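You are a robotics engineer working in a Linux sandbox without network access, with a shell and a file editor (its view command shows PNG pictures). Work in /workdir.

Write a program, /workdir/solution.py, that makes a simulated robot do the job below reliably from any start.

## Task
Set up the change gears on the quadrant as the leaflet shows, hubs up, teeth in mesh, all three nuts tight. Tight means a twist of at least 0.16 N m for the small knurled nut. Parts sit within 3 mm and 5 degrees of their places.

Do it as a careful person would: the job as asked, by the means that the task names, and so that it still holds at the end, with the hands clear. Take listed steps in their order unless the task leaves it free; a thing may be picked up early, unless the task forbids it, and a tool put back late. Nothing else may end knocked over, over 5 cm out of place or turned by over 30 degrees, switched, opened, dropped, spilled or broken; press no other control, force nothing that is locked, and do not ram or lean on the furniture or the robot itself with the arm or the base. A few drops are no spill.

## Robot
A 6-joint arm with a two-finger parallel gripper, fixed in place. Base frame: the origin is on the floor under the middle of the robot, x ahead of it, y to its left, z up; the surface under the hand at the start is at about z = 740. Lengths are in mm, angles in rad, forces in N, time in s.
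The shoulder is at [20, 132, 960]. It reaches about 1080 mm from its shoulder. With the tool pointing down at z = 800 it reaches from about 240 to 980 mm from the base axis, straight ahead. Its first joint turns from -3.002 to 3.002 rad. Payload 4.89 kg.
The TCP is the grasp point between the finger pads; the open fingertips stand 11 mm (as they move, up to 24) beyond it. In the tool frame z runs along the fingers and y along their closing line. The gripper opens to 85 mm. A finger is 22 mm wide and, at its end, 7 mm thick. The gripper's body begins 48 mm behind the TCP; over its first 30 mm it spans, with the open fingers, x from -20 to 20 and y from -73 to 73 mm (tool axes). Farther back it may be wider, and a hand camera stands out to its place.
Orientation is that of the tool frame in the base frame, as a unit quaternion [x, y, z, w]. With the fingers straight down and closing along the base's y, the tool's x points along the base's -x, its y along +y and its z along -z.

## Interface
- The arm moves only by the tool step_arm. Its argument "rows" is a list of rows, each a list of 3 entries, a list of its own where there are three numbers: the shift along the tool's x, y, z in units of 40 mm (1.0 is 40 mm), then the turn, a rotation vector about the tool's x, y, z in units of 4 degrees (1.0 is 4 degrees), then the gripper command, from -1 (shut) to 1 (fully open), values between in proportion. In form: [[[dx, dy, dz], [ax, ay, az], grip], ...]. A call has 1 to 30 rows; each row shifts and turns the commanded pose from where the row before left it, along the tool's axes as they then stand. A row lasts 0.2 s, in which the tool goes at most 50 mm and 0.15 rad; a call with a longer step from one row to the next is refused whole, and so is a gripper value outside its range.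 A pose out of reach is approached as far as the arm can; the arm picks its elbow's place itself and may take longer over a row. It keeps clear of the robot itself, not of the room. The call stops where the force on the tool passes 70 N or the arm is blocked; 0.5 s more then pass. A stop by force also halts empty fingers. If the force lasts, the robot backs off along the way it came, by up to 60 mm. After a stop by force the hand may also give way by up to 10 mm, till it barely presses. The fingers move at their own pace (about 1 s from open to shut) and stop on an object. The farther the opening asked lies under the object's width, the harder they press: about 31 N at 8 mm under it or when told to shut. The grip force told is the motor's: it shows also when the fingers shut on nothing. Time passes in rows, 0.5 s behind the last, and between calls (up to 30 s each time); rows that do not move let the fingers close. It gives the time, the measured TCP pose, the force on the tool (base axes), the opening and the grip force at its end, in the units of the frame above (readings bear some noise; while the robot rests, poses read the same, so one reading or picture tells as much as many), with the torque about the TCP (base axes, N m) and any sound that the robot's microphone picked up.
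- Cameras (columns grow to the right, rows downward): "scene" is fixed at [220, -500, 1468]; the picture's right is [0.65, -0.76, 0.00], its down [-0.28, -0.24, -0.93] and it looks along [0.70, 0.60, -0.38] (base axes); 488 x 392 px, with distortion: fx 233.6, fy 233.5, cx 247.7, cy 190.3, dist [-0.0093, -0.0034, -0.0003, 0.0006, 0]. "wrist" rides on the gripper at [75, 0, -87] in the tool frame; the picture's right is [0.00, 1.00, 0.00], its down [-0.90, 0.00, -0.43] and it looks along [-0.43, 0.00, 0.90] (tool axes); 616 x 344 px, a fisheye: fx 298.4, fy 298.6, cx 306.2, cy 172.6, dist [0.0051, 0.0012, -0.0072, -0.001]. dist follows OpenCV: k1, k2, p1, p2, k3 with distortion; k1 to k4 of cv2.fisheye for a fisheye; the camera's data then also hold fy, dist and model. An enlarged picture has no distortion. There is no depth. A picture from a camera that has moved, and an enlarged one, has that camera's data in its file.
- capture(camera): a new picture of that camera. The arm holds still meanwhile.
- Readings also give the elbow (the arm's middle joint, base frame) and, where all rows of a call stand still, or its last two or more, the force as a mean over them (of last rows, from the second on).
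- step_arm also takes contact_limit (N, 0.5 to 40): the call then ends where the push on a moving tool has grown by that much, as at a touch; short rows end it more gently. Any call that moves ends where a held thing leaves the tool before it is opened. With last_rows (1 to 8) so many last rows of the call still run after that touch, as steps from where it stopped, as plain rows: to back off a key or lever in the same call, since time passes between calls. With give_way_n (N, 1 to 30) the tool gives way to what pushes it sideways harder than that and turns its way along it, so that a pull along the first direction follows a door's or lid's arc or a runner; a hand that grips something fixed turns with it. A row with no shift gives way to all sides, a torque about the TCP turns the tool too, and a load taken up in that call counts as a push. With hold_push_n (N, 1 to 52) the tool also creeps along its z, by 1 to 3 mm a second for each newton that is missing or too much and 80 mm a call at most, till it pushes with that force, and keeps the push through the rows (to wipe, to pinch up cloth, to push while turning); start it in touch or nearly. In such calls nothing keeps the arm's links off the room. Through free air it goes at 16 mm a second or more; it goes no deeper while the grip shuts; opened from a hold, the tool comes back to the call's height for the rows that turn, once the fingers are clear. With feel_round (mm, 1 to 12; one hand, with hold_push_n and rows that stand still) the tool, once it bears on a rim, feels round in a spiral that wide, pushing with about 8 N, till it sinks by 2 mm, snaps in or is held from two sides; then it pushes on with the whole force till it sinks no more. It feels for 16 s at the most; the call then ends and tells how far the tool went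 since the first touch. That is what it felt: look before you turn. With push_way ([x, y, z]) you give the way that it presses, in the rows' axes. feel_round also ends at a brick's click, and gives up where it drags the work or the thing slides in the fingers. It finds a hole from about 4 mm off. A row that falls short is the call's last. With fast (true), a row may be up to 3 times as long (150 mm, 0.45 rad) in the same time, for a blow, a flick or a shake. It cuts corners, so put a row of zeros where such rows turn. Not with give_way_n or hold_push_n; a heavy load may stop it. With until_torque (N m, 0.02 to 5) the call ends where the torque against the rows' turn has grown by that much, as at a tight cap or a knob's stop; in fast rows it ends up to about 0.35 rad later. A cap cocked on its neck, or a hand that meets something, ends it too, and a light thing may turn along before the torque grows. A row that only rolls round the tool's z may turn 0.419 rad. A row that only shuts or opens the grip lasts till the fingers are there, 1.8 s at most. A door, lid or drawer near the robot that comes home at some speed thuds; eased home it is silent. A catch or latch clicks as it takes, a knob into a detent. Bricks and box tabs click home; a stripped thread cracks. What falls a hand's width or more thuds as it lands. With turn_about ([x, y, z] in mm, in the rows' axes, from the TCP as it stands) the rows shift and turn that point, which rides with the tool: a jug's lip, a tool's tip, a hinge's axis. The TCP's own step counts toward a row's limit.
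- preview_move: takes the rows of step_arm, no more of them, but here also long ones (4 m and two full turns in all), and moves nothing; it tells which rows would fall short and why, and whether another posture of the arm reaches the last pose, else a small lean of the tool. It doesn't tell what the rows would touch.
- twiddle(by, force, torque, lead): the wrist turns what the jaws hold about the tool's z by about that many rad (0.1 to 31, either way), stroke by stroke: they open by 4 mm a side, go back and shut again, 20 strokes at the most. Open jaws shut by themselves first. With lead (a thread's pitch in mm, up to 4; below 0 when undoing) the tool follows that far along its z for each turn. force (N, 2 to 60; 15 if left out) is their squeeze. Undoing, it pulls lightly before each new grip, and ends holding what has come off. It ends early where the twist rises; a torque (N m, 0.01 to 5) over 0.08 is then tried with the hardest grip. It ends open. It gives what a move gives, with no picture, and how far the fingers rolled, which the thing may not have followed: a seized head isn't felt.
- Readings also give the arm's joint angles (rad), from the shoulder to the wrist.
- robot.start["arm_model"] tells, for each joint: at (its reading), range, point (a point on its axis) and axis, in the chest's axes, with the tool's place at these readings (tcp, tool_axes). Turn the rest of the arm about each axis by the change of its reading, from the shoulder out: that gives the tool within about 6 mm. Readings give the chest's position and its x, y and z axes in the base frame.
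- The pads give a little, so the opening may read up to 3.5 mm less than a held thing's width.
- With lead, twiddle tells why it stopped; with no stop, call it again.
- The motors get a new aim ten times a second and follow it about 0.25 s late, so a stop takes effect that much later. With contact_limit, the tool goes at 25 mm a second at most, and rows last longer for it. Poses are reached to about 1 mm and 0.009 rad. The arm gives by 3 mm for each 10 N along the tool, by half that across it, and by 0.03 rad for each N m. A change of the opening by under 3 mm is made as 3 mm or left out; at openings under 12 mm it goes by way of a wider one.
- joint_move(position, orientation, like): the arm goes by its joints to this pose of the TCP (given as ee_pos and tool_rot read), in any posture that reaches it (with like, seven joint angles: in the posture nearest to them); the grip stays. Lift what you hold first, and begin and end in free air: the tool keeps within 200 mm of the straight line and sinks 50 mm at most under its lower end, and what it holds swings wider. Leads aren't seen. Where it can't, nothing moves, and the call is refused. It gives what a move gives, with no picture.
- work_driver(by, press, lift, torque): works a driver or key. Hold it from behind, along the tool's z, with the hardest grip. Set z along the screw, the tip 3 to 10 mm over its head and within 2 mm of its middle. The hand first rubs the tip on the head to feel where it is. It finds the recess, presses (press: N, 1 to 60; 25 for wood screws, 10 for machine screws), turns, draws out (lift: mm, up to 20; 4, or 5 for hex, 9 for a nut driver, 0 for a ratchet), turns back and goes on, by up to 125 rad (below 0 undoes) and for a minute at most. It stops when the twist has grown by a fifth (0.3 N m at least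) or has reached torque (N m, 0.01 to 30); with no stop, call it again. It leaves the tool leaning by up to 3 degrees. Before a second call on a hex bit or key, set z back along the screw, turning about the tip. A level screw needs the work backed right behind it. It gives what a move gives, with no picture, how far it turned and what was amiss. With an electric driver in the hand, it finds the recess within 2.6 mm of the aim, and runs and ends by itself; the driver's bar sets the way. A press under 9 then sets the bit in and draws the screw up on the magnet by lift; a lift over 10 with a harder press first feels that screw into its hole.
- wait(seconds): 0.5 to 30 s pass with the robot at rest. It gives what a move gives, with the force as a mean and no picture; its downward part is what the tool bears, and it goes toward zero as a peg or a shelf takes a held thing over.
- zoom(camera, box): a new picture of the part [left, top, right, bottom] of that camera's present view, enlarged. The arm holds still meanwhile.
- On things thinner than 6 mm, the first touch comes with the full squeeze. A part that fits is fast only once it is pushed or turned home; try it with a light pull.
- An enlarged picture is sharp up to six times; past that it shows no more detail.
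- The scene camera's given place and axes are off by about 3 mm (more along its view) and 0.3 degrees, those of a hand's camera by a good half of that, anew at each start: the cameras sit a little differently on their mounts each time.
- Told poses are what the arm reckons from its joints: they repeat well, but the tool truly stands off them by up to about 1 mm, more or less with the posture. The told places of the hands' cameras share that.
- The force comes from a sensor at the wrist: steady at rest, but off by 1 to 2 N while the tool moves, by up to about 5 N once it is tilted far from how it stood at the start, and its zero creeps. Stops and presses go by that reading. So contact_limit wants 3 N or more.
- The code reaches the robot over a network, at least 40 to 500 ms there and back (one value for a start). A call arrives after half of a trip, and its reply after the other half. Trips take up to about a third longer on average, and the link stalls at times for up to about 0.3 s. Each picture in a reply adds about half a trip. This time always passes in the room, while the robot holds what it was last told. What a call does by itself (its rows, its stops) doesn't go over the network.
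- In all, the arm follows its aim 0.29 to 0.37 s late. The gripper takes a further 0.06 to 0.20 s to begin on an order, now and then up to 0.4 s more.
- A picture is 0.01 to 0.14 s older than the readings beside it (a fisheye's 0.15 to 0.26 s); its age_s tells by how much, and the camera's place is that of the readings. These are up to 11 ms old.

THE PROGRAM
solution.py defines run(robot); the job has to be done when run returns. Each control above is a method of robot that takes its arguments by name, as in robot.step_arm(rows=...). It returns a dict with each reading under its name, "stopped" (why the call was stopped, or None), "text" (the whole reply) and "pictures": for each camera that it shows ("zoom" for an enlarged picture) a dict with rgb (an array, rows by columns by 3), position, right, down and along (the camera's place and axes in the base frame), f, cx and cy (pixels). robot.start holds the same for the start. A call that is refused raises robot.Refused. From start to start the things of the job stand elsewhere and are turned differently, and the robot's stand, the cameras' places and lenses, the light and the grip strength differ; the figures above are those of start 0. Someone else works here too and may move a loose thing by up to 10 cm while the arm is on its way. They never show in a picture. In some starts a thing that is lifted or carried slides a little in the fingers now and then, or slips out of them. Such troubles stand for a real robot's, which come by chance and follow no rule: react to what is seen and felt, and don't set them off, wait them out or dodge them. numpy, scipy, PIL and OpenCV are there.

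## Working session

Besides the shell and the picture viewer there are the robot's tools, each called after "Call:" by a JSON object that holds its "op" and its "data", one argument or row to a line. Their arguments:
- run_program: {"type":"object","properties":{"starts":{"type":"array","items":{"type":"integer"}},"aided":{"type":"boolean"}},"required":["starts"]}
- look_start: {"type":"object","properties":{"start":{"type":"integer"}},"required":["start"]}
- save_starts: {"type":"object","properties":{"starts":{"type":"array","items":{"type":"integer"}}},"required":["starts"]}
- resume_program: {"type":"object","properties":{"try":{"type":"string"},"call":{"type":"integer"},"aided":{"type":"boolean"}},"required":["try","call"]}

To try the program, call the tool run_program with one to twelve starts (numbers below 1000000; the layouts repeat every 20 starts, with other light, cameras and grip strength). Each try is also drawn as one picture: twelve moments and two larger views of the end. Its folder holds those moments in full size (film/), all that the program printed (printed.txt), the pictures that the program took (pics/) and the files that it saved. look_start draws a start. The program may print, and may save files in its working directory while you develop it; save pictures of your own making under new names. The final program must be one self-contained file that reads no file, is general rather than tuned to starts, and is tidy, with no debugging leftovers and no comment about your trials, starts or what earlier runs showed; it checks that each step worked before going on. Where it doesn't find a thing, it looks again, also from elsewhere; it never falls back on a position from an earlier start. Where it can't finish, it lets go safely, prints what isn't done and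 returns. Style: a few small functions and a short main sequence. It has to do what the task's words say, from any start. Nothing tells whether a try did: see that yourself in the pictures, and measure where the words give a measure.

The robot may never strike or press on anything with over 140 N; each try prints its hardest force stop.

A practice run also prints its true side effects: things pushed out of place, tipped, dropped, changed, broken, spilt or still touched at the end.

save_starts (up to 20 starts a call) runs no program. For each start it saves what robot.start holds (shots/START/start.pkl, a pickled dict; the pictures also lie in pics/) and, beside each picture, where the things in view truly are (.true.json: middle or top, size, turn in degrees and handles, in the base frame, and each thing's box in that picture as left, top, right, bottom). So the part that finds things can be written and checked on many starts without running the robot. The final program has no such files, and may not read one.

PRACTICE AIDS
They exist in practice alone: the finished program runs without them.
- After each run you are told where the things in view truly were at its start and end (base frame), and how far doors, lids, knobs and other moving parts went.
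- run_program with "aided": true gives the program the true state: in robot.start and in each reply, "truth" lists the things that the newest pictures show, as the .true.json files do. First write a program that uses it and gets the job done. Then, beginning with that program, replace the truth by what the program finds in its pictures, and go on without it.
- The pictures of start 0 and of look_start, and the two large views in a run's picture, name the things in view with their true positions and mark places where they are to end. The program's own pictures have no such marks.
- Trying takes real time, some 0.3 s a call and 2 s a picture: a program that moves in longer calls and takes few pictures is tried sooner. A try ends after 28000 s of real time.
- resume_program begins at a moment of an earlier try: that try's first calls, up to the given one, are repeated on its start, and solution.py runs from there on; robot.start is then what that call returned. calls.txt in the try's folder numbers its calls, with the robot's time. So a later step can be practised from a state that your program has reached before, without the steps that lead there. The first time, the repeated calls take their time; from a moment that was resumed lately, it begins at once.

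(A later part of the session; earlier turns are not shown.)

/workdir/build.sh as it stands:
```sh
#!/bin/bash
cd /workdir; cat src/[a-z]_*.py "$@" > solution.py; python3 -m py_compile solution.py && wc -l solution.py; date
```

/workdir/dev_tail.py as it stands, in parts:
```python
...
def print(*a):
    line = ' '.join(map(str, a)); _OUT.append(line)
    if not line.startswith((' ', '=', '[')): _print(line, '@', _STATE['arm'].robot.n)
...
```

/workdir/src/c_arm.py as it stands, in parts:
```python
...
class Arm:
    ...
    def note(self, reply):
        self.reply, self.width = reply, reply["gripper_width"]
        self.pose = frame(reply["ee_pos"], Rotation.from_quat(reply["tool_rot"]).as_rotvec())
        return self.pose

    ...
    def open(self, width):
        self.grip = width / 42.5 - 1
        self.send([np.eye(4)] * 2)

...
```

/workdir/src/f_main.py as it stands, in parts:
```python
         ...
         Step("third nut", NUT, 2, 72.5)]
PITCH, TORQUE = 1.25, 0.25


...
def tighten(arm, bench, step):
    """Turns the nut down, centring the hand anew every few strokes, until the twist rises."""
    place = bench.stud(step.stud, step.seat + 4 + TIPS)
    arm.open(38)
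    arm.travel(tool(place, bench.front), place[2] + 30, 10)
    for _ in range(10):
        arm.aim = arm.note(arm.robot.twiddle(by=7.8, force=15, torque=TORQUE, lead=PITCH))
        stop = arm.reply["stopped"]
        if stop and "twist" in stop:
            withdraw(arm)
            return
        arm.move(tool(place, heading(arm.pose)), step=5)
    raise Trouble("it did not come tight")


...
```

```bash
cd /workdir; sed -n '/===== first nut/,$p' runs/031_start120/out.txt | grep -v "fit#" | sed "s/{'by': 7.8, 'force': 15, 'torque': 0.25, 'lead': 1.25}//" | cut -c1-260 | sed -n 1,62p
```

```text
===== first nut call 199
  search nut [0.9] [651.  41. 740.]
  search nut [0.93] [651.  39. 740.]
  search nut [0.78] [651.  39. 741.]
 [207] t440.8 step_arm {'contact_limit': 6} p[651.0, 39.1, 766.6] F[0.5, -0.2, 0.2] M[0.01, 0.08, -0.02] w37.1 g0.0 
 [208] t442.3 step_arm {} p[651.1, 39.1, 766.2] F[0.3, -0.4, 0.3] M[0.02, 0.04, -0.01] w25.9 g20.7 
 [209] t445.4 step_arm {} p[625.8, 141.8, 801.6] F[0.1, 0.1, 0.1] M[-0.01, 0.0, -0.02] w25.9 g20.9 
 [210] t450.1 step_arm {} p[570.1, 367.4, 843.4] F[0.1, 0.4, 0.1] M[-0.06, 0.03, -0.03] w25.9 g20.9 
   in hand [ 0.16  0.04 26.  ] moved [-0.23  0.18  0.46] [ 0.1   0.38 -0.  ]
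 [212] t451.6 step_arm {'contact_limit': 8} p[570.0, 367.4, 839.0] F[-0.2, 0.3, 0.5] M[-0.06, -0.01, -0.03] w25.9 g20.9 
 [213] t452.8 step_arm {'contact_limit': 8} p[569.5, 366.8, 835.9] F[-0.1, 0.1, -0.1] M[0.0, 0.0, -0.01] w25.9 g20.3 
 [214] t453.8 step_arm {'contact_limit': 8} p[569.3, 366.7, 834.6] F[0.2, 0.3, -0.1] M[-0.05, 0.05, -0.02] w25.9 g20.7 
 [215] t455.9 step_arm {'contact_limit': 8} p[569.3, 366.7, 825.0] F[0.2, 0.1, 0.4] M[-0.03, -0.01, -0.02] w25.9 g21.1 stopped in row 7: TOUCH
 [218] t460.5 joint_move {} p[569.4, 366.6, 875.2] F[0.1, -0.1, -0.1] M[0.01, 0.02, -0.05] w38.1 g0.0 
 [221] t467.3 step_arm {'contact_limit': 3} p[569.3, 366.8, 834.4] F[0.4, 0.1, 1.2] M[-0.04, 0.05, 0.0] w14.1 g0.0 stopped in row 12: TOUCH
   nut rise 8.44
 [225] t504.7 twiddle  p[569.3, 366.6, 817.5] F[0.1, 0.1, 0.1] M[-0.02, 0.01, -0.04] w38.7 g0.0 fingers rolled: 7.802 | strokes: 4
 [227] t545.1 twiddle  p[569.5, 366.9, 816.8] F[0.2, -0.3, 0.3] M[0.02, 0.02, -0.02] w38.7 g0.1 fingers rolled: 7.802 | strokes: 4
 [229] t577.2 twiddle  p[569.3, 366.9, 816.5] F[0.1, 0.1, 0.2] M[-0.04, 0.02, -0.02] w38.7 g0.1 fingers rolled: 7.802 | strokes: 4
 [231] t618.2 twiddle  p[569.2, 366.7, 816.0] F[0.0, 0.2, 0.4] M[-0.04, 0.01, -0.02] w38.7 g0.0 fingers rolled: 7.802 | strokes: 4
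 [233] t663.3 twiddle  p[569.6, 367.1, 817.6] F[0.3, 0.3, 0.0] M[-0.06, 0.06, -0.01] w39.2 g0.0 fingers rolled: 7.802 | strokes: 6
 [235] t709.2 twiddle  p[568.9, 366.6, 818.0] F[0.5, 0.2, -0.3] M[-0.05, 0.11, 0.0] w39.2 g0.0 fingers rolled: 7.802 | strokes: 4
 [237] t739.8 twiddle  p[569.5, 366.9, 817.6] F[0.5, 0.6, 0.3] M[-0.11, 0.09, 0.0] w39.2 g0.0 fingers rolled: 2.635 | strokes: 4 | stopped: it turns too hard, or the strokes slip, at about 0.20 N m
 [239] t797.2 twiddle  p[569.2, 366.7, 817.9] F[0.3, 0.6, 0.0] M[-0.09, 0.05, -0.02] w39.2 g0.1 fingers rolled: 6.196 | strokes: 7 | stopped: it turns too hard, or the strokes slip, at about 0.20 N m
 [241] t827.8 twiddle  p[569.6, 366.8, 818.3] F[0.3, 0.9, -0.2] M[-0.13, 0.05, 0.0] w39.2 g0.1 fingers rolled: 2.269 | strokes: 4 | stopped: it turns too hard, or the strokes slip, at about 0.21 N m
 [243] t883.7 twiddle  p[569.6, 367.1, 817.5] F[0.1, 1.0, -0.2] M[-0.14, 0.02, -0.01] w39.2 g0.0 fingers rolled: 5.76 | strokes: 7 | stopped: it turns too hard, or the strokes slip, at about 0.19 N m
first nut: it did not come tight
 [247] t889.7 joint_move {} p[569.6, 367.1, 867.6] F[0.2, 0.6, -0.3] M[-0.08, 0.08, -0.04] w51.2 g0.0 
 [252] t905.5 step_arm {'contact_limit': 3} p[568.8, 367.1, 826.9] F[0.3, 0.3, 0.1] M[-0.05, 0.03, -0.01] w13.6 g0.1 stopped in row 20: TOUCH
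   nut rise 0.94
 [256] t942.3 twiddle  p[569.3, 366.7, 817.9] F[0.1, 1.0, -0.2] M[-0.15, 0.02, 0.01] w39.2 g0.0 fingers rolled: 2.286 | strokes: 4 | stopped: it turns too hard, or the strokes slip, at about 0.20 N m
 [258] t997.0 twiddle  p[569.4, 366.9, 818.0] F[0.1, 1.0, -0.2] M[-0.13, 0.05, -0.02] w39.2 g0.1 fingers rolled: 5.864 | strokes: 7 | stopped: it turns too hard, or the strokes slip, at about 0.19 N m
 [260] t1027.8 twiddle  p[569.6, 366.9, 817.9] F[0.0, 0.7, 0.0] M[-0.11, -0.01, 0.0] w39.2 g0.2 fingers rolled: 2.81 | strokes: 4 | stopped: it turns too hard, or the strokes slip, at about 0.20 N m
 [262] t1059.3 twiddle  p[569.6, 366.9, 818.1] F[0.2, 0.8, 0.4] M[-0.14, 0.04, -0.03] w39.2 g0.0 fingers rolled: 2.81 | strokes: 4 | stopped: it turns too hard, or the strokes slip, at about 0.20 N m
 [264] t1091.1 twiddle  p[569.8, 366.8, 817.8] F[0.6, 1.0, -0.2] M[-0.15, 0.1, -0.02] w39.2 g0.1 fingers rolled: 3.246 | strokes: 4 | stopped: it turns too hard, or the strokes slip, at about 0.18 N m
 [266] t1151.0 twiddle  p[569.4, 367.0, 817.9] F[0.6, 1.6, -0.2] M[-0.22, 0.09, 0.01] w38.7 g0.1 fingers rolled: 7.802 | strokes: 8
 [268] t1197.9 twiddle  p[569.4, 366.8, 817.6] F[0.4, 1.3, -0.4] M[-0.2, 0.08, 0.01] w38.7 g0.1 fingers rolled: 7.802 | strokes: 4
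 [270] t1253.7 twiddle  p[569.4, 366.7, 817.6] F[0.5, 1.3, -0.4] M[-0.18, 0.11, 0.02] w39.2 g0.1 fingers rolled: 5.411 | strokes: 7 | stopped: it turns too hard, or the strokes slip, at about 0.20 N m
 [272] t1309.8 twiddle  p[569.6, 366.8, 817.2] F[0.4, 1.4, 0.2] M[-0.2, 0.07, 0.01] w39.2 g0.1 fingers rolled: 5.76 | strokes: 7 | stopped: it turns too hard, or the strokes slip, at about 0.19 N m
 [274] t1365.9 twiddle  p[569.2, 367.0, 817.9] F[0.5, 1.4, 0.3] M[-0.18, 0.1, 0.01] w39.2 g0.1 fingers rolled: 6.196 | strokes: 7 | stopped: it turns too hard, or the strokes slip, at about 0.20 N m
first nut: it did not come tight
 [278] t1371.7 joint_move {} p[568.9, 366.9, 868.1] F[0.5, 1.4, 0.0] M[-0.21, 0.1, 0.0] w51.2 g0.1 
 [283] t1387.6 step_arm {'contact_limit': 3} p[569.2, 367.4, 826.8] F[0.6, 1.6, 0.4] M[-0.24, 0.09, 0.02] w14.4 g0.1 stopped in row 19: TOUCH
   nut rise 0.84
 [287] t1423.5 twiddle  p[569.1, 366.8, 818.1] F[0.6, 1.5, 0.0] M[-0.22, 0.13, 0.01] w39.2 g0.1 fingers rolled: 2.286 | strokes: 4 | stopped: it turns too hard, or the strokes slip, at about 0.20 N m
 [289] t1481.1 twiddle  p[569.4, 366.8, 817.6] F[0.5, 1.6, -0.1] M[-0.23, 0.1, 0.02] w39.2 g0.1 fingers rolled: 5.76 | strokes: 7 | stopped: it turns too hard, or the strokes slip, at about 0.20 N m
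 [291] t1542.0 twiddle  p[569.3, 366.8, 818.0] F[0.3, 1.6, -0.2] M[-0.24, 0.07, 0.01] w39.2 g0.0 fingers rolled: 7.802 | strokes: 8
 [293] t1589.2 twiddle  p[569.2, 366.7, 817.2] F[0.3, 1.6, -0.2] M[-0.23, 0.07, -0.01] w39.2 g0.2 fingers rolled: 7.802 | strokes: 4
 [295] t1620.1 twiddle  p[569.3, 366.8, 817.6] F[0.1, 1.6, -0.1] M[-0.23, 0.03, -0.01] w39.2 g0.0 fingers rolled: 2.81 | strokes: 4 | stopped: it turns too hard, or the strokes slip, at about 0.20 N m
 [297] t1650.7 twiddle  p[569.5, 366.9, 818.1] F[-0.2, 2.0, 0.2] M[-0.31, -0.01, 0.0] w39.2 g0.0 fingers rolled: 2.81 | strokes: 4 | stopped: it turns too hard, or the strokes slip, at about 0.20 N m
 [299] t1706.6 twiddle  p[569.2, 366.8, 818.1] F[0.2, 1.8, 0.2] M[-0.27, 0.06, 0.01] w39.2 g0.1 fingers rolled: 5.969 | strokes: 7 | stopped: it turns too hard, or the strokes slip, at about 0.20 N m
 [301] t1761.8 twiddle  p[569.4, 366.9, 817.8] F[0.1, 1.8, -0.1] M[-0.28, 0.05, 0.02] w39.2 g0.0 fingers rolled: 6.213 | strokes: 7 | stopped: it turns too hard, or the strokes slip, at about 0.20 N m
 [303] t1821.2 twiddle  p[569.2, 367.0, 817.8] F[0.6, 2.2, -0.1] M[-0.31, 0.11, 0.02] w39.2 g0.1 fingers rolled: 7.802 | strokes: 8
 [305] t1867.9 twiddle  p[569.5, 366.5, 817.2] F[0.1, 2.2, -0.2] M[-0.33, 0.07, 0.01] w39.2 g0.1 fingers rolled: 7.802 | strokes: 4
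first nut: it did not come tight
 [309] t1873.7 joint_move {} p[569.1, 366.9, 867.7] F[0.2, 2.2, -0.3] M[-0.34, 0.07, -0.01] w51.2 g0.0 
 [314] t1889.6 step_arm {'contact_limit': 3} p[568.9, 367.1, 827.0] F[0.7, 2.2, 0.7] M[-0.33, 0.12, 0.0] w14.1 g0.1 stopped in row 20: TOUCH
   nut rise 1.04
 [318] t1925.8 twiddle  p[569.2, 366.9, 817.7] F[0.6, 2.1, -0.5] M[-0.34, 0.14, 0.03] w39.2 g0.0 fingers rolled: 2.897 | strokes: 4 | stopped: it turns too hard, or the strokes slip, at about 0.21 N m
 [320] t1957.9 twiddle  p[569.8, 367.1, 817.7] F[0.0, 2.0, -0.6] M[-0.31, 0.05, -0.01] w39.2 g0.0 fingers rolled: 2.112 | strokes: 4 | stopped: it turns too hard, or the strokes slip, at about 0.20 N m
 [322] t2013.7 twiddle  p[569.3, 366.9, 817.7] F[0.4, 2.5, -0.5] M[-0.4, 0.12, -0.03] w39.2 g0.1 fingers rolled: 5.864 | strokes: 7 | stopped: it turns too hard, or the strokes slip, at about 0.19 N m
 [324] t2046.1 twiddle  p[569.4, 367.0, 817.9] F[0.3, 2.2, 0.3] M[-0.35, 0.09, 0.01] w39.2 g0.1 fingers rolled: 3.246 | strokes: 4 | stopped: it turns too hard, or the strokes slip, at about 0.21 N m
```

```bash
cd /workdir && sed -n '/===== first nut/,$p' runs/031_start126/out.txt | grep "twiddle\|nut rise\|====\|tight" | sed "s/{'by': 7.8, 'force': 15, 'torque': 0.25, 'lead': 1.25}//" | cut -c1-240
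```

```text
===== first nut call 187
   nut rise 8.17
 [212] t514.7 twiddle  p[619.5, 266.9, 817.1] F[0.4, -0.1, 0.3] M[0.04, 0.04, 0.03] w38.5 g0.1 fingers rolled: 7.802 | strokes: 4
 [214] t555.8 twiddle  p[619.8, 266.5, 817.7] F[0.2, 0.3, 0.0] M[-0.04, 0.02, 0.02] w38.7 g0.1 fingers rolled: 7.802 | strokes: 4
 [216] t588.4 twiddle  p[619.6, 266.6, 817.2] F[0.4, 0.1, -0.3] M[0.0, 0.04, 0.01] w38.7 g0.1 fingers rolled: 7.802 | strokes: 4
 [218] t629.8 twiddle  p[619.7, 266.7, 816.5] F[0.7, -0.1, 0.0] M[0.03, 0.08, 0.01] w38.7 g0.1 fingers rolled: 7.802 | strokes: 4
 [220] t662.7 twiddle  p[619.7, 267.2, 817.8] F[0.1, -0.1, -0.7] M[0.03, 0.01, 0.01] w38.7 g0.1 fingers rolled: 7.802 | strokes: 4
 [222] t724.6 twiddle  p[620.4, 266.8, 818.3] F[0.3, -0.5, -0.3] M[0.07, 0.02, 0.0] w39.3 g0.0 fingers rolled: 7.802 | strokes: 7
 [224] t784.8 twiddle  p[619.6, 266.9, 818.1] F[0.4, -0.5, -0.4] M[0.09, 0.05, 0.01] w39.3 g0.1 fingers rolled: 7.802 | strokes: 8
 [226] t831.8 twiddle  p[619.9, 266.9, 817.7] F[0.5, -0.4, -0.4] M[0.08, 0.07, 0.0] w38.7 g0.1 fingers rolled: 7.802 | strokes: 4
 [228] t864.2 twiddle  p[619.4, 266.8, 817.7] F[0.6, -0.4, 0.0] M[0.07, 0.08, 0.0] w39.3 g0.0 fingers rolled: 3.264 | strokes: 4 | stopped: the twist at the wrist rose to the torque asked for
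   nut rise 0.87
===== second nut call 234
   nut rise 8.1
 [260] t962.2 twiddle  p[640.3, 210.1, 839.3] F[1.0, -0.4, -0.5] M[0.08, 0.12, 0.02] w38.7 g0.1 fingers rolled: 7.802 | strokes: 4
 [262] t1003.5 twiddle  p[641.1, 210.2, 839.3] F[0.7, -0.6, -0.1] M[0.08, 0.09, 0.01] w38.7 g0.0 fingers rolled: 7.802 | strokes: 4
 [264] t1035.9 twiddle  p[640.1, 210.0, 839.8] F[0.5, -0.3, 0.2] M[0.05, 0.08, 0.02] w38.7 g0.1 fingers rolled: 7.802 | strokes: 4
 [266] t1076.9 twiddle  p[640.1, 210.2, 839.6] F[0.7, -0.5, -0.5] M[0.07, 0.1, 0.01] w38.7 g0.0 fingers rolled: 7.802 | strokes: 4
 [268] t1122.5 twiddle  p[640.3, 210.0, 839.6] F[0.6, -0.6, -0.3] M[0.08, 0.07, 0.01] w39.3 g0.0 fingers rolled: 7.802 | strokes: 6
 [270] t1172.0 twiddle  p[640.4, 210.4, 840.1] F[0.8, -0.4, -0.3] M[0.08, 0.11, 0.02] w39.3 g0.0 fingers rolled: 7.802 | strokes: 4
 [272] t1203.4 twiddle  p[640.6, 210.1, 840.8] F[1.4, -0.3, -0.4] M[0.03, 0.19, 0.01] w39.3 g0.0 fingers rolled: 2.827 | strokes: 4 | stopped: the twist at the wrist rose to the torque asked for
   nut rise 0.8
===== third nut call 278
   nut rise 8.03
 [304] t1301.6 twiddle  p[621.4, 152.7, 840.1] F[1.0, -0.3, -0.3] M[0.06, 0.14, -0.01] w38.5 g0.0 fingers rolled: 7.802 | strokes: 4
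 [306] t1342.7 twiddle  p[621.8, 152.6, 838.8] F[1.0, -0.4, -0.4] M[0.06, 0.14, 0.0] w38.5 g0.1 fingers rolled: 7.802 | strokes: 4
 [308] t1375.0 twiddle  p[621.7, 152.0, 840.0] F[0.6, -0.6, -0.3] M[0.1, 0.07, 0.0] w38.7 g0.1 fingers rolled: 7.802 | strokes: 4
 [310] t1416.1 twiddle  p[621.6, 152.6, 840.2] F[0.7, -1.0, -0.5] M[0.15, 0.11, 0.0] w38.7 g0.0 fingers rolled: 7.802 | strokes: 4
 [312] t1449.6 twiddle  p[621.7, 152.5, 840.8] F[0.9, -0.9, -0.7] M[0.12, 0.13, 0.0] w39.3 g0.1 fingers rolled: 7.802 | strokes: 4
 [314] t1496.1 twiddle  p[621.5, 152.6, 840.3] F[0.8, -0.8, -0.5] M[0.11, 0.12, -0.01] w38.7 g0.0 fingers rolled: 7.802 | strokes: 4
 [316] t1556.9 twiddle  p[621.6, 152.8, 841.0] F[1.0, -0.7, -0.4] M[0.1, 0.16, -0.01] w39.3 g0.1 fingers rolled: 7.802 | strokes: 8
 [318] t1604.0 twiddle  p[622.0, 152.8, 839.9] F[1.2, -0.7, -0.9] M[0.12, 0.18, 0.01] w38.7 g0.0 fingers rolled: 7.802 | strokes: 4
 [320] t1661.7 twiddle  p[621.9, 152.7, 839.7] F[0.9, -0.4, -0.4] M[0.08, 0.14, 0.01] w39.3 g0.1 fingers rolled: 6.283 | strokes: 7 | stopped: it turns too hard, or the strokes slip, at about 0.24 N m
 [322] t1720.6 twiddle  p[621.9, 152.7, 840.8] F[1.1, -0.5, -0.6] M[0.08, 0.17, 0.02] w38.7 g0.2 fingers rolled: 5.76 | strokes: 7 | stopped: it turns too hard, or the strokes slip, at about 0.23 N m
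third nut: it did not come tight
   nut rise 0.63
 [335] t1808.8 twiddle  p[621.5, 153.3, 841.0] F[1.2, -0.4, -0.1] M[0.07, 0.18, 0.0] w38.7 g0.1 fingers rolled: 7.802 | strokes: 8
 [337] t1857.1 twiddle  p[621.8, 153.0, 840.3] F[1.4, -0.2, -0.9] M[0.05, 0.22, 0.0] w38.7 g0.0 fingers rolled: 7.802 | strokes: 4
 [339] t1914.2 twiddle  p[622.0, 152.9, 840.4] F[1.0, -0.8, -0.5] M[0.14, 0.16, 0.01] w38.7 g0.0 fingers rolled: 5.934 | strokes: 7 | stopped: it turns too hard, or the strokes slip, at about 0.23 N m
 [341] t1974.7 twiddle  p[622.3, 151.6, 840.0] F[0.6, -0.4, -0.4] M[0.06, 0.08, 0.02] w39.3 g0.0 fingers rolled: 7.802 | strokes: 8
 [343] t2022.2 twiddle  p[621.5, 152.7, 840.6] F[1.3, -0.3, -0.4] M[0.06, 0.18, 0.0] w38.7 g0.0 fingers rolled: 7.802 | strokes: 4
 [345] t2081.9 twiddle  p[621.0, 152.2, 840.4] F[1.4, -0.5, -0.3] M[0.11, 0.2, 0.0] w38.7 g0.1 fingers rolled: 7.802 | strokes: 8
 [347] t2128.1 twiddle  p[621.5, 153.0, 840.0] F[1.5, -0.6, -0.7] M[0.1, 0.21, 0.0] w38.7 g0.2 fingers rolled: 7.802 | strokes: 4
 [349] t2189.4 twiddle  p[621.3, 153.4, 840.9] F[1.6, -0.5, -0.9] M[0.1, 0.24, 0.01] w38.7 g0.0 fingers rolled: 7.802 | strokes: 8
 [351] t2245.8 twiddle  p[621.6, 152.6, 840.4] F[2.1, -0.1, -1.2] M[0.04, 0.31, 0.0] w39.3 g0.0 fingers rolled: 7.802 | strokes: 5
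 [353] t2279.6 twiddle  p[621.5, 152.7, 840.5] F[2.0, -0.5, -0.8] M[0.09, 0.28, 0.0] w39.3 g0.0 fingers rolled: 2.81 | strokes: 4 | stopped: the twist at the wrist rose to the torque asked for
   nut rise 0.63
```

```bash
cd /workdir && sed -n '/===== bronze/,/===== brown/p' runs/031_start125/out.txt | grep -v "fit#" | cut -c1-230 | sed -n 1,22p; for d in runs/015_* runs/031_*; do echo -n "$(grep -o 'w2[56]\.[0-9] g[0-9.]*' $d/out.txt | head -1 | cut -d' ' -f2) $(grep -c twiddle $d/out.txt) $(grep -o 'about 0\.[0-9]*' $d/out.txt | cut -c7- | sort | uniq -c | tr -s ' \n' ' ') | "; done; echo; grep -h "left the tool" runs/031_*/out.txt | cut -c1-130
```

```text
===== bronze gear call 123
  search bronze gear [0.8] [ 640. -203.  740.]
  search bronze gear [0.89] [ 640. -204.  740.]
   key -71.0 2 1.88 0.22 []
  search bronze gear [0.71] [ 640. -203.  741.]
 [131] t277.3 step_arm {'contact_limit': 6} p[639.6, -202.8, 775.3] F[0.0, -0.3, 0.4] M[0.03, 0.0, 0.01] w41.4 g0.0 
 [132] t279.0 step_arm {} p[639.6, -202.8, 775.4] F[-0.2, -0.2, 0.2] M[0.02, -0.03, 0.01] w0.0 g13.9 
bronze gear: the grip missed it
 [135] t283.3 joint_move {} p[639.6, -202.8, 826.7] F[0.4, 0.0, -0.8] M[0.0, 0.05, -0.01] w12.2 g0.1 
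  search black gear [0.5] [ 708. -338.  768.]
   key 116.1 2 1.69 0.89 []
  search bronze gear [0.6] [ 718. -147.  747.]
   key -74.9 2 1.85 0.24 []
  search bronze gear [0.76] [ 718. -146.  741.]
 [153] t350.8 step_arm {'contact_limit': 6} p[717.3, -145.4, 776.0] F[-0.2, -0.2, 0.4] M[0.02, -0.03, 0.02] w41.4 g0.1 
 [154] t352.5 step_arm {} p[717.3, -145.4, 776.1] F[0.0, -0.1, 0.6] M[0.02, 0.02, 0.03] w30.0 g26.9 
 [155] t354.4 step_arm {} p[715.8, -165.0, 810.5] F[0.1, -0.1, -1.7] M[0.02, 0.02, 0.01] w30.0 g26.9 
 [156] t356.0 step_arm {} p[715.5, -169.6, 874.1] F[0.0, 0.1, -0.8] M[-0.03, 0.01, 0.01] w0.0 g20.9 stopped in row 5: the held thing left the tool; the commanded pose is now the measured one
bronze gear: the arm was stopped on its way
 [159] t360.3 joint_move {} p[715.5, -169.8, 924.2] F[0.3, -0.1, -0.7] M[0.01, 0.03, -0.01] w12.2 g0.1 
  search black gear [0.53] [ 708. -339.  768.]
   key 116.0 2 1.53 0.89 []
g24.8 15  | g24.2 21  1 0.23 1 0.24  | g33.9 15  | g29.9 18  | g43.7 15  | g38.8 15  | g45.2 15  | g27.3 15  | g32.8 15  | g26.9 15  | g29.4 15  | g34.6 15  | g20.7 60  1 0.18 7 0.19 24 0.20 8 0.21  | g41.0 15  | g34.6 15  | g32.7 15  | g28.8 15  | g26.4 15  | g26.2 36  2 0.23 1 0.24  | g25.9 15  | g28.6 15  | g36.8 15  | g34.6 15  | g26.9 20  1 0.23  | 
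 [156] t356.0 step_arm {} p[715.5, -169.6, 874.1] F[0.0, 0.1, -0.8] M[-0.03, 0.01, 0.01] w0.0 g20.9 stopped in row 5: the held thi
 [119] t252.5 step_arm {} p[563.9, -139.0, 813.6] F[0.4, -0.5, 0.4] M[0.08, 0.07, -0.02] w0.0 g17.4 stopped in row 5: the held thi
 [175] t406.9 step_arm {} p[610.0, 294.2, 873.5] F[0.1, -1.0, -0.2] M[0.14, 0.04, 0.0] w0.0 g18.2 stopped in row 18: the held thin
 [200] t487.1 step_arm {} p[593.2, 335.0, 876.7] F[-0.5, -0.7, -0.1] M[0.1, -0.04, -0.01] w0.0 g16.8 stopped in row 8: the held th
 [225] t570.8 step_arm {} p[589.5, 347.5, 875.8] F[0.6, -0.2, -0.5] M[0.03, 0.11, -0.01] w0.0 g14.4 stopped in row 7: the held thi
 [273] t699.5 step_arm {} p[762.3, 395.6, 811.8] F[0.2, -0.6, -0.9] M[0.1, 0.07, 0.0] w0.0 g15.4 stopped in row 8: the held thing 
```

```bash
cd /workdir && cat > solution.py <<'E'
def run(robot):
    for by in (24, 24, 24, 24):
        r = robot.twiddle(by=by, force=15, torque=0.25, lead=1.25)
        print(r['t'], r['ee_pos'], r['wrist_force'], r['joint angles'][-1], [l for l in r['text'].split('\n') if l.startswith(('fingers', 'strokes', 'stopped'))])
    for by in (7.8, 7.8, 7.8, 7.8):
        r = robot.twiddle(by=by, force=60, torque=0.25, lead=1.25)
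        print(r['t'], r['ee_pos'], r['wrist_force'], r['joint angles'][-1], [l for l in r['text'].split('\n') if l.startswith(('fingers', 'strokes', 'stopped'))])
E
sed -n 309,314p runs/031_start126/calls.txt
```

```text
309 1376.6 s step_arm
310 1416.1 s twiddle
311 1417.7 s step_arm
312 1449.6 s twiddle
313 1451.2 s step_arm
314 1496.1 s twiddle
```

Call:
{"op": "resume_program", "data": {
  "try": "031_start126",
  "call": 311
}}

```text
start 126: the program ran to its end; ended at 1829 s after 8 calls; force stops 0; side effects: none; picture: runs/032_start126/film.png
truly, at the start (base frame, mm): keyed sleeve middle [647.0, 408.0, 764.0], turned 14.0 degrees; bright steel gear middle [579.0, 411.0, 751.0], turned -92.0 degrees; black keyed gear middle [777.0, -27.0, 751.0], turned -177.0 degrees; bronze keyed gear middle [758.0, 345.0, 751.0], turned -117.0 degrees; brown fibre gear middle [678.0, 495.0, 751.0], turned -178.0 degrees; small knurled nut middle [722.0, 279.0, 746.0], turned 23.0 degrees; small knurled nut middle [508.0, -17.0, 746.0], turned -105.0 degrees; small knurled nut middle [785.0, 116.0, 746.0], turned -159.0 degrees
truly, at the end (base frame, mm): bright steel gear middle [619.0, 267.0, 779.0], turned -135.0 degrees; black keyed gear middle [640.0, 210.0, 779.0], turned -1.0 degrees; bronze keyed gear middle [640.0, 210.0, 801.0], turned -1.0 degrees; brown fibre gear middle [622.0, 153.0, 801.0], turned 149.0 degrees; small knurled nut middle [619.0, 267.0, 797.0], turned 40.0 degrees; small knurled nut middle [621.0, 153.0, 819.0], turned -83.0 degrees; small knurled nut middle [640.0, 210.0, 819.0], turned -151.0 degrees; leaflet middle [962.0, 247.0, 873.0], turned -91.0 degrees
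1484.2 [622.2, 152.5, 840.8] [1.1, -0.5, 0.0] 0.469 ['fingers rolled: 10.088', 'strokes: 8']
1566.4 [622.2, 152.6, 840.3] [1.3, -0.3, -0.7] 0.429 ['fingers rolled: 9.372', 'strokes: 10']
1596.2 [621.7, 152.8, 840.3] [1.2, -0.6, -0.7] 0.07 ['fingers rolled: 2.461', 'strokes: 4', 'stopped: the twist at the wrist rose to the torque asked for']
1656.7 [621.1, 151.4, 839.8] [1.4, -0.4, -0.6] 2.705 ['fingers rolled: 8.901', 'strokes: 8']
1705.0 [622.5, 153.8, 839.9] [0.9, -0.6, -0.4] 1.082 ['fingers rolled: 7.802', 'strokes: 4']
1742.4 [621.4, 152.9, 839.1] [1.3, -0.6, -0.6] 2.583 ['fingers rolled: 7.802', 'strokes: 4']
1790.1 [622.1, 152.1, 838.8] [1.2, -0.4, -0.3] 0.946 ['fingers rolled: 7.802', 'strokes: 4']
1828.9 [621.7, 153.0, 837.7] [1.0, -0.8, -0.8] 2.452 ['fingers rolled: 7.802', 'strokes: 4']
```

```bash
cd /workdir && cat > solution.py <<'E'
def run(robot):
    for tq in (0.25, 0.25, 0.21, 0.21, 0.21, 0.18, 0.18, 0.18, 0.165):
        r = robot.twiddle(by=7.8, force=15, torque=tq, lead=1.25)
        print(tq, r['t'], r['ee_pos'], r['wrist_force'], [l for l in r['text'].split('\n') if l.startswith(('fingers', 'strokes', 'stopped'))])
E
sed -n 230,234p runs/031_start120/calls.txt
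```

```text
230 578.6 s step_arm
231 618.2 s twiddle
232 619.6 s step_arm
233 663.3 s twiddle
234 664.7 s step_arm
```

Call:
{"op": "resume_program", "data": {
  "try": "031_start126",
  "call": 311
}}

```text
start 126: the program ran to its end; ended at 1623 s after 9 calls; force stops 0; side effects: none; picture: runs/033_start126/film.png
truly, at the start (base frame, mm): keyed sleeve middle [647.0, 408.0, 764.0], turned 14.0 degrees; bright steel gear middle [579.0, 411.0, 751.0], turned -92.0 degrees; black keyed gear middle [777.0, -27.0, 751.0], turned -177.0 degrees; bronze keyed gear middle [758.0, 345.0, 751.0], turned -117.0 degrees; brown fibre gear middle [678.0, 495.0, 751.0], turned -178.0 degrees; small knurled nut middle [722.0, 279.0, 746.0], turned 23.0 degrees; small knurled nut middle [508.0, -17.0, 746.0], turned -105.0 degrees; small knurled nut middle [785.0, 116.0, 746.0], turned -159.0 degrees
truly, at the end (base frame, mm): bright steel gear middle [619.0, 267.0, 779.0], turned -135.0 degrees; black keyed gear middle [640.0, 210.0, 779.0], turned -1.0 degrees; bronze keyed gear middle [640.0, 210.0, 801.0], turned -1.0 degrees; brown fibre gear middle [622.0, 153.0, 801.0], turned 149.0 degrees; small knurled nut middle [619.0, 267.0, 797.0], turned 40.0 degrees; small knurled nut middle [621.0, 153.0, 819.0], turned -82.0 degrees; small knurled nut middle [640.0, 210.0, 819.0], turned -151.0 degrees; leaflet middle [962.0, 247.0, 873.0], turned -91.0 degrees
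0.25 1449.6 [621.7, 152.6, 841.0] [0.9, -0.9, -0.7] ['fingers rolled: 7.802', 'strokes: 4']
0.25 1494.5 [621.4, 152.5, 841.3] [0.8, -0.7, -0.4] ['fingers rolled: 7.802', 'strokes: 4']
0.21 1541.0 [621.7, 152.7, 841.4] [0.5, -0.3, -0.5] ['fingers rolled: 3.002', 'strokes: 6', 'stopped: the twist at the wrist rose to the torque asked for']
0.21 1556.0 [621.8, 152.7, 841.5] [1.2, -0.6, -0.8] ['fingers rolled: 0.454', 'strokes: 2', 'stopped: the twist at the wrist rose to the torque asked for']
0.21 1571.2 [621.8, 152.8, 841.7] [0.9, -0.5, -0.9] ['fingers rolled: 0.454', 'strokes: 2', 'stopped: the twist at the wrist rose to the torque asked for']
0.18 1584.0 [621.8, 152.9, 841.8] [1.0, -0.3, -0.5] ['fingers rolled: 0.017', 'strokes: 2', 'stopped: the twist at the wrist rose to the torque asked for']
0.18 1597.6 [621.9, 152.9, 841.9] [1.3, -0.5, -1.0] ['fingers rolled: 0.017', 'strokes: 2', 'stopped: the twist at the wrist rose to the torque asked for']
0.18 1610.2 [621.9, 153.0, 842.1] [1.4, -0.7, -0.6] ['fingers rolled: 0.0', 'strokes: 2', 'stopped: the twist at the wrist rose to the torque asked for']
0.165 1622.7 [622.0, 152.9, 842.2] [1.4, -0.6, -0.3] ['fingers rolled: 0.017', 'strokes: 2', 'stopped: the twist at the wrist rose to the torque asked for']
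```

Call:
{"op": "resume_program", "data": {
  "try": "031_start120",
  "call": 232
}}

```text
start 120: the program ran to its end; ended at 942 s after 9 calls; force stops 0; side effects: none; picture: runs/034_start120/film.png
truly, at the start (base frame, mm): keyed sleeve middle [557.0, 531.0, 764.0], turned -141.0 degrees; bright steel gear middle [748.0, 425.0, 751.0], turned -160.0 degrees; black keyed gear middle [697.0, 169.0, 751.0], turned 24.0 degrees; bronze keyed gear middle [548.0, 142.0, 751.0], turned 32.0 degrees; brown fibre gear middle [441.0, 611.0, 751.0], turned -63.0 degrees; small knurled nut middle [474.0, 113.0, 746.0], turned -73.0 degrees; small knurled nut middle [699.0, 31.0, 746.0], turned -20.0 degrees; small knurled nut middle [651.0, 39.0, 746.0], turned 99.0 degrees
truly, at the end (base frame, mm): keyed sleeve middle [590.0, 310.0, 788.0], turned -156.0 degrees; bright steel gear middle [569.0, 367.0, 779.0], turned -130.0 degrees; black keyed gear middle [590.0, 310.0, 779.0], turned -155.0 degrees; bronze keyed gear middle [590.0, 310.0, 801.0], turned -155.0 degrees; brown fibre gear middle [572.0, 253.0, 801.0], turned -89.0 degrees; small knurled nut middle [474.0, 113.0, 746.0], turned -73.0 degrees; small knurled nut middle [699.0, 31.0, 746.0], turned -20.0 degrees; small knurled nut middle [569.0, 367.0, 797.0], turned 155.0 degrees; leaflet middle [914.0, 287.0, 873.0], turned -91.0 degrees
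0.25 663.6 [569.4, 366.9, 817.7] [0.2, 0.4, 0.1] ['fingers rolled: 7.802', 'strokes: 6']
0.25 708.0 [569.0, 366.8, 817.4] [-0.1, 0.4, 0.1] ['fingers rolled: 7.802', 'strokes: 4']
0.21 737.8 [568.5, 366.6, 817.5] [0.1, 0.7, -0.2] ['fingers rolled: 2.635', 'strokes: 4', 'stopped: it turns too hard, or the strokes slip, at about 0.19 N m']
0.21 767.6 [569.4, 367.2, 817.7] [0.1, 0.6, -0.4] ['fingers rolled: 2.81', 'strokes: 4', 'stopped: the twist at the wrist rose to the torque asked for']
0.21 822.1 [569.5, 366.9, 817.1] [0.1, 0.6, 0.2] ['fingers rolled: 5.864', 'strokes: 7', 'stopped: it turns too hard, or the strokes slip, at about 0.19 N m']
0.18 850.0 [569.7, 366.9, 817.3] [0.2, 0.7, -0.2] ['fingers rolled: 3.002', 'strokes: 4', 'stopped: the twist at the wrist rose to the torque asked for']
0.18 885.7 [569.3, 366.7, 817.2] [0.6, 0.7, -0.2] ['fingers rolled: 2.653', 'strokes: 5', 'stopped: the twist at the wrist rose to the torque asked for']
0.18 913.4 [569.7, 366.8, 816.9] [-0.2, 0.7, -0.5] ['fingers rolled: 2.635', 'strokes: 4', 'stopped: the twist at the wrist rose to the torque asked for']
0.165 941.5 [570.1, 367.3, 816.9] [0.5, 0.8, -0.2] ['fingers rolled: 2.635', 'strokes: 4', 'stopped: the twist at the wrist rose to the torque asked for']
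```

```bash
cd /workdir && python3 - <<'E'
def sub(p,old,new):
    s=open(p).read(); assert old in s,(p,old); open(p,'w').write(s.replace(old,new))
sub('src/f_main.py','''PITCH, TORQUE = 1.25, 0.25
''','''PITCH = 1.25
TORQUES = [0.25] * 6 + [0.21, 0.21, 0.18, 0.18, 0.17]    # weak fingers slip first; then a lower twist is confirmed
''')
sub('src/f_main.py','''    for _ in range(10):
        arm.aim = arm.note(arm.robot.twiddle(by=7.8, force=15, torque=TORQUE, lead=PITCH))
''','''    for torque in TORQUES:
        arm.aim = arm.note(arm.robot.twiddle(by=7.8, force=15, torque=torque, lead=PITCH))
''')
E
for f in runs/*/out.txt; do awk -v f=$f '/=====/{s=$2" "$3} /left the tool/{print f, s, $5,$6,$7}' $f; done | cut -c6-100; ./build.sh dev_tail.py
```

```text
014_start61/out.txt sleeve call p[793.6, -391.8, 820.7]
015_start71/out.txt brown gear p[752.3, 377.4, 812.0]
015_start71/out.txt second nut p[595.9, 24.8, 800.5]
016_start101/out.txt bronze gear p[999.3, -151.3, 811.3]
016_start105/out.txt  p[707.1, -339.4, 881.6]
016_start105/out.txt sleeve call p[791.9, -185.9, 811.0]
016_start108/out.txt sleeve call p[622.3, -211.9, 820.8]
016_start108/out.txt sleeve call p[803.1, -230.9, 873.9]
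019_start113/out.txt  p[849.8, -243.0, 874.2]
019_start116/out.txt  p[893.3, -162.8, 811.1]
019_start117/out.txt  p[604.6, 391.9, 810.7]
023_start116/out.txt sleeve call p[411.2, -416.2, 821.4]
027_start112/out.txt sleeve call p[596.1, -367.0, 883.3]
028_start113/out.txt  p[724.9, -143.8, 827.1]
031_start125/out.txt bronze gear p[715.5, -169.6, 874.1]
031_start131/out.txt black gear p[563.9, -139.0, 813.6]
031_start131/out.txt bronze gear p[610.0, 294.2, 873.5]
031_start131/out.txt bronze gear p[593.2, 335.0, 876.7]
031_start131/out.txt bronze gear p[589.5, 347.5, 875.8]
031_start131/out.txt brown gear p[762.3, 395.6, 811.8]
1005 solution.py
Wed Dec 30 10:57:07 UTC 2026
```

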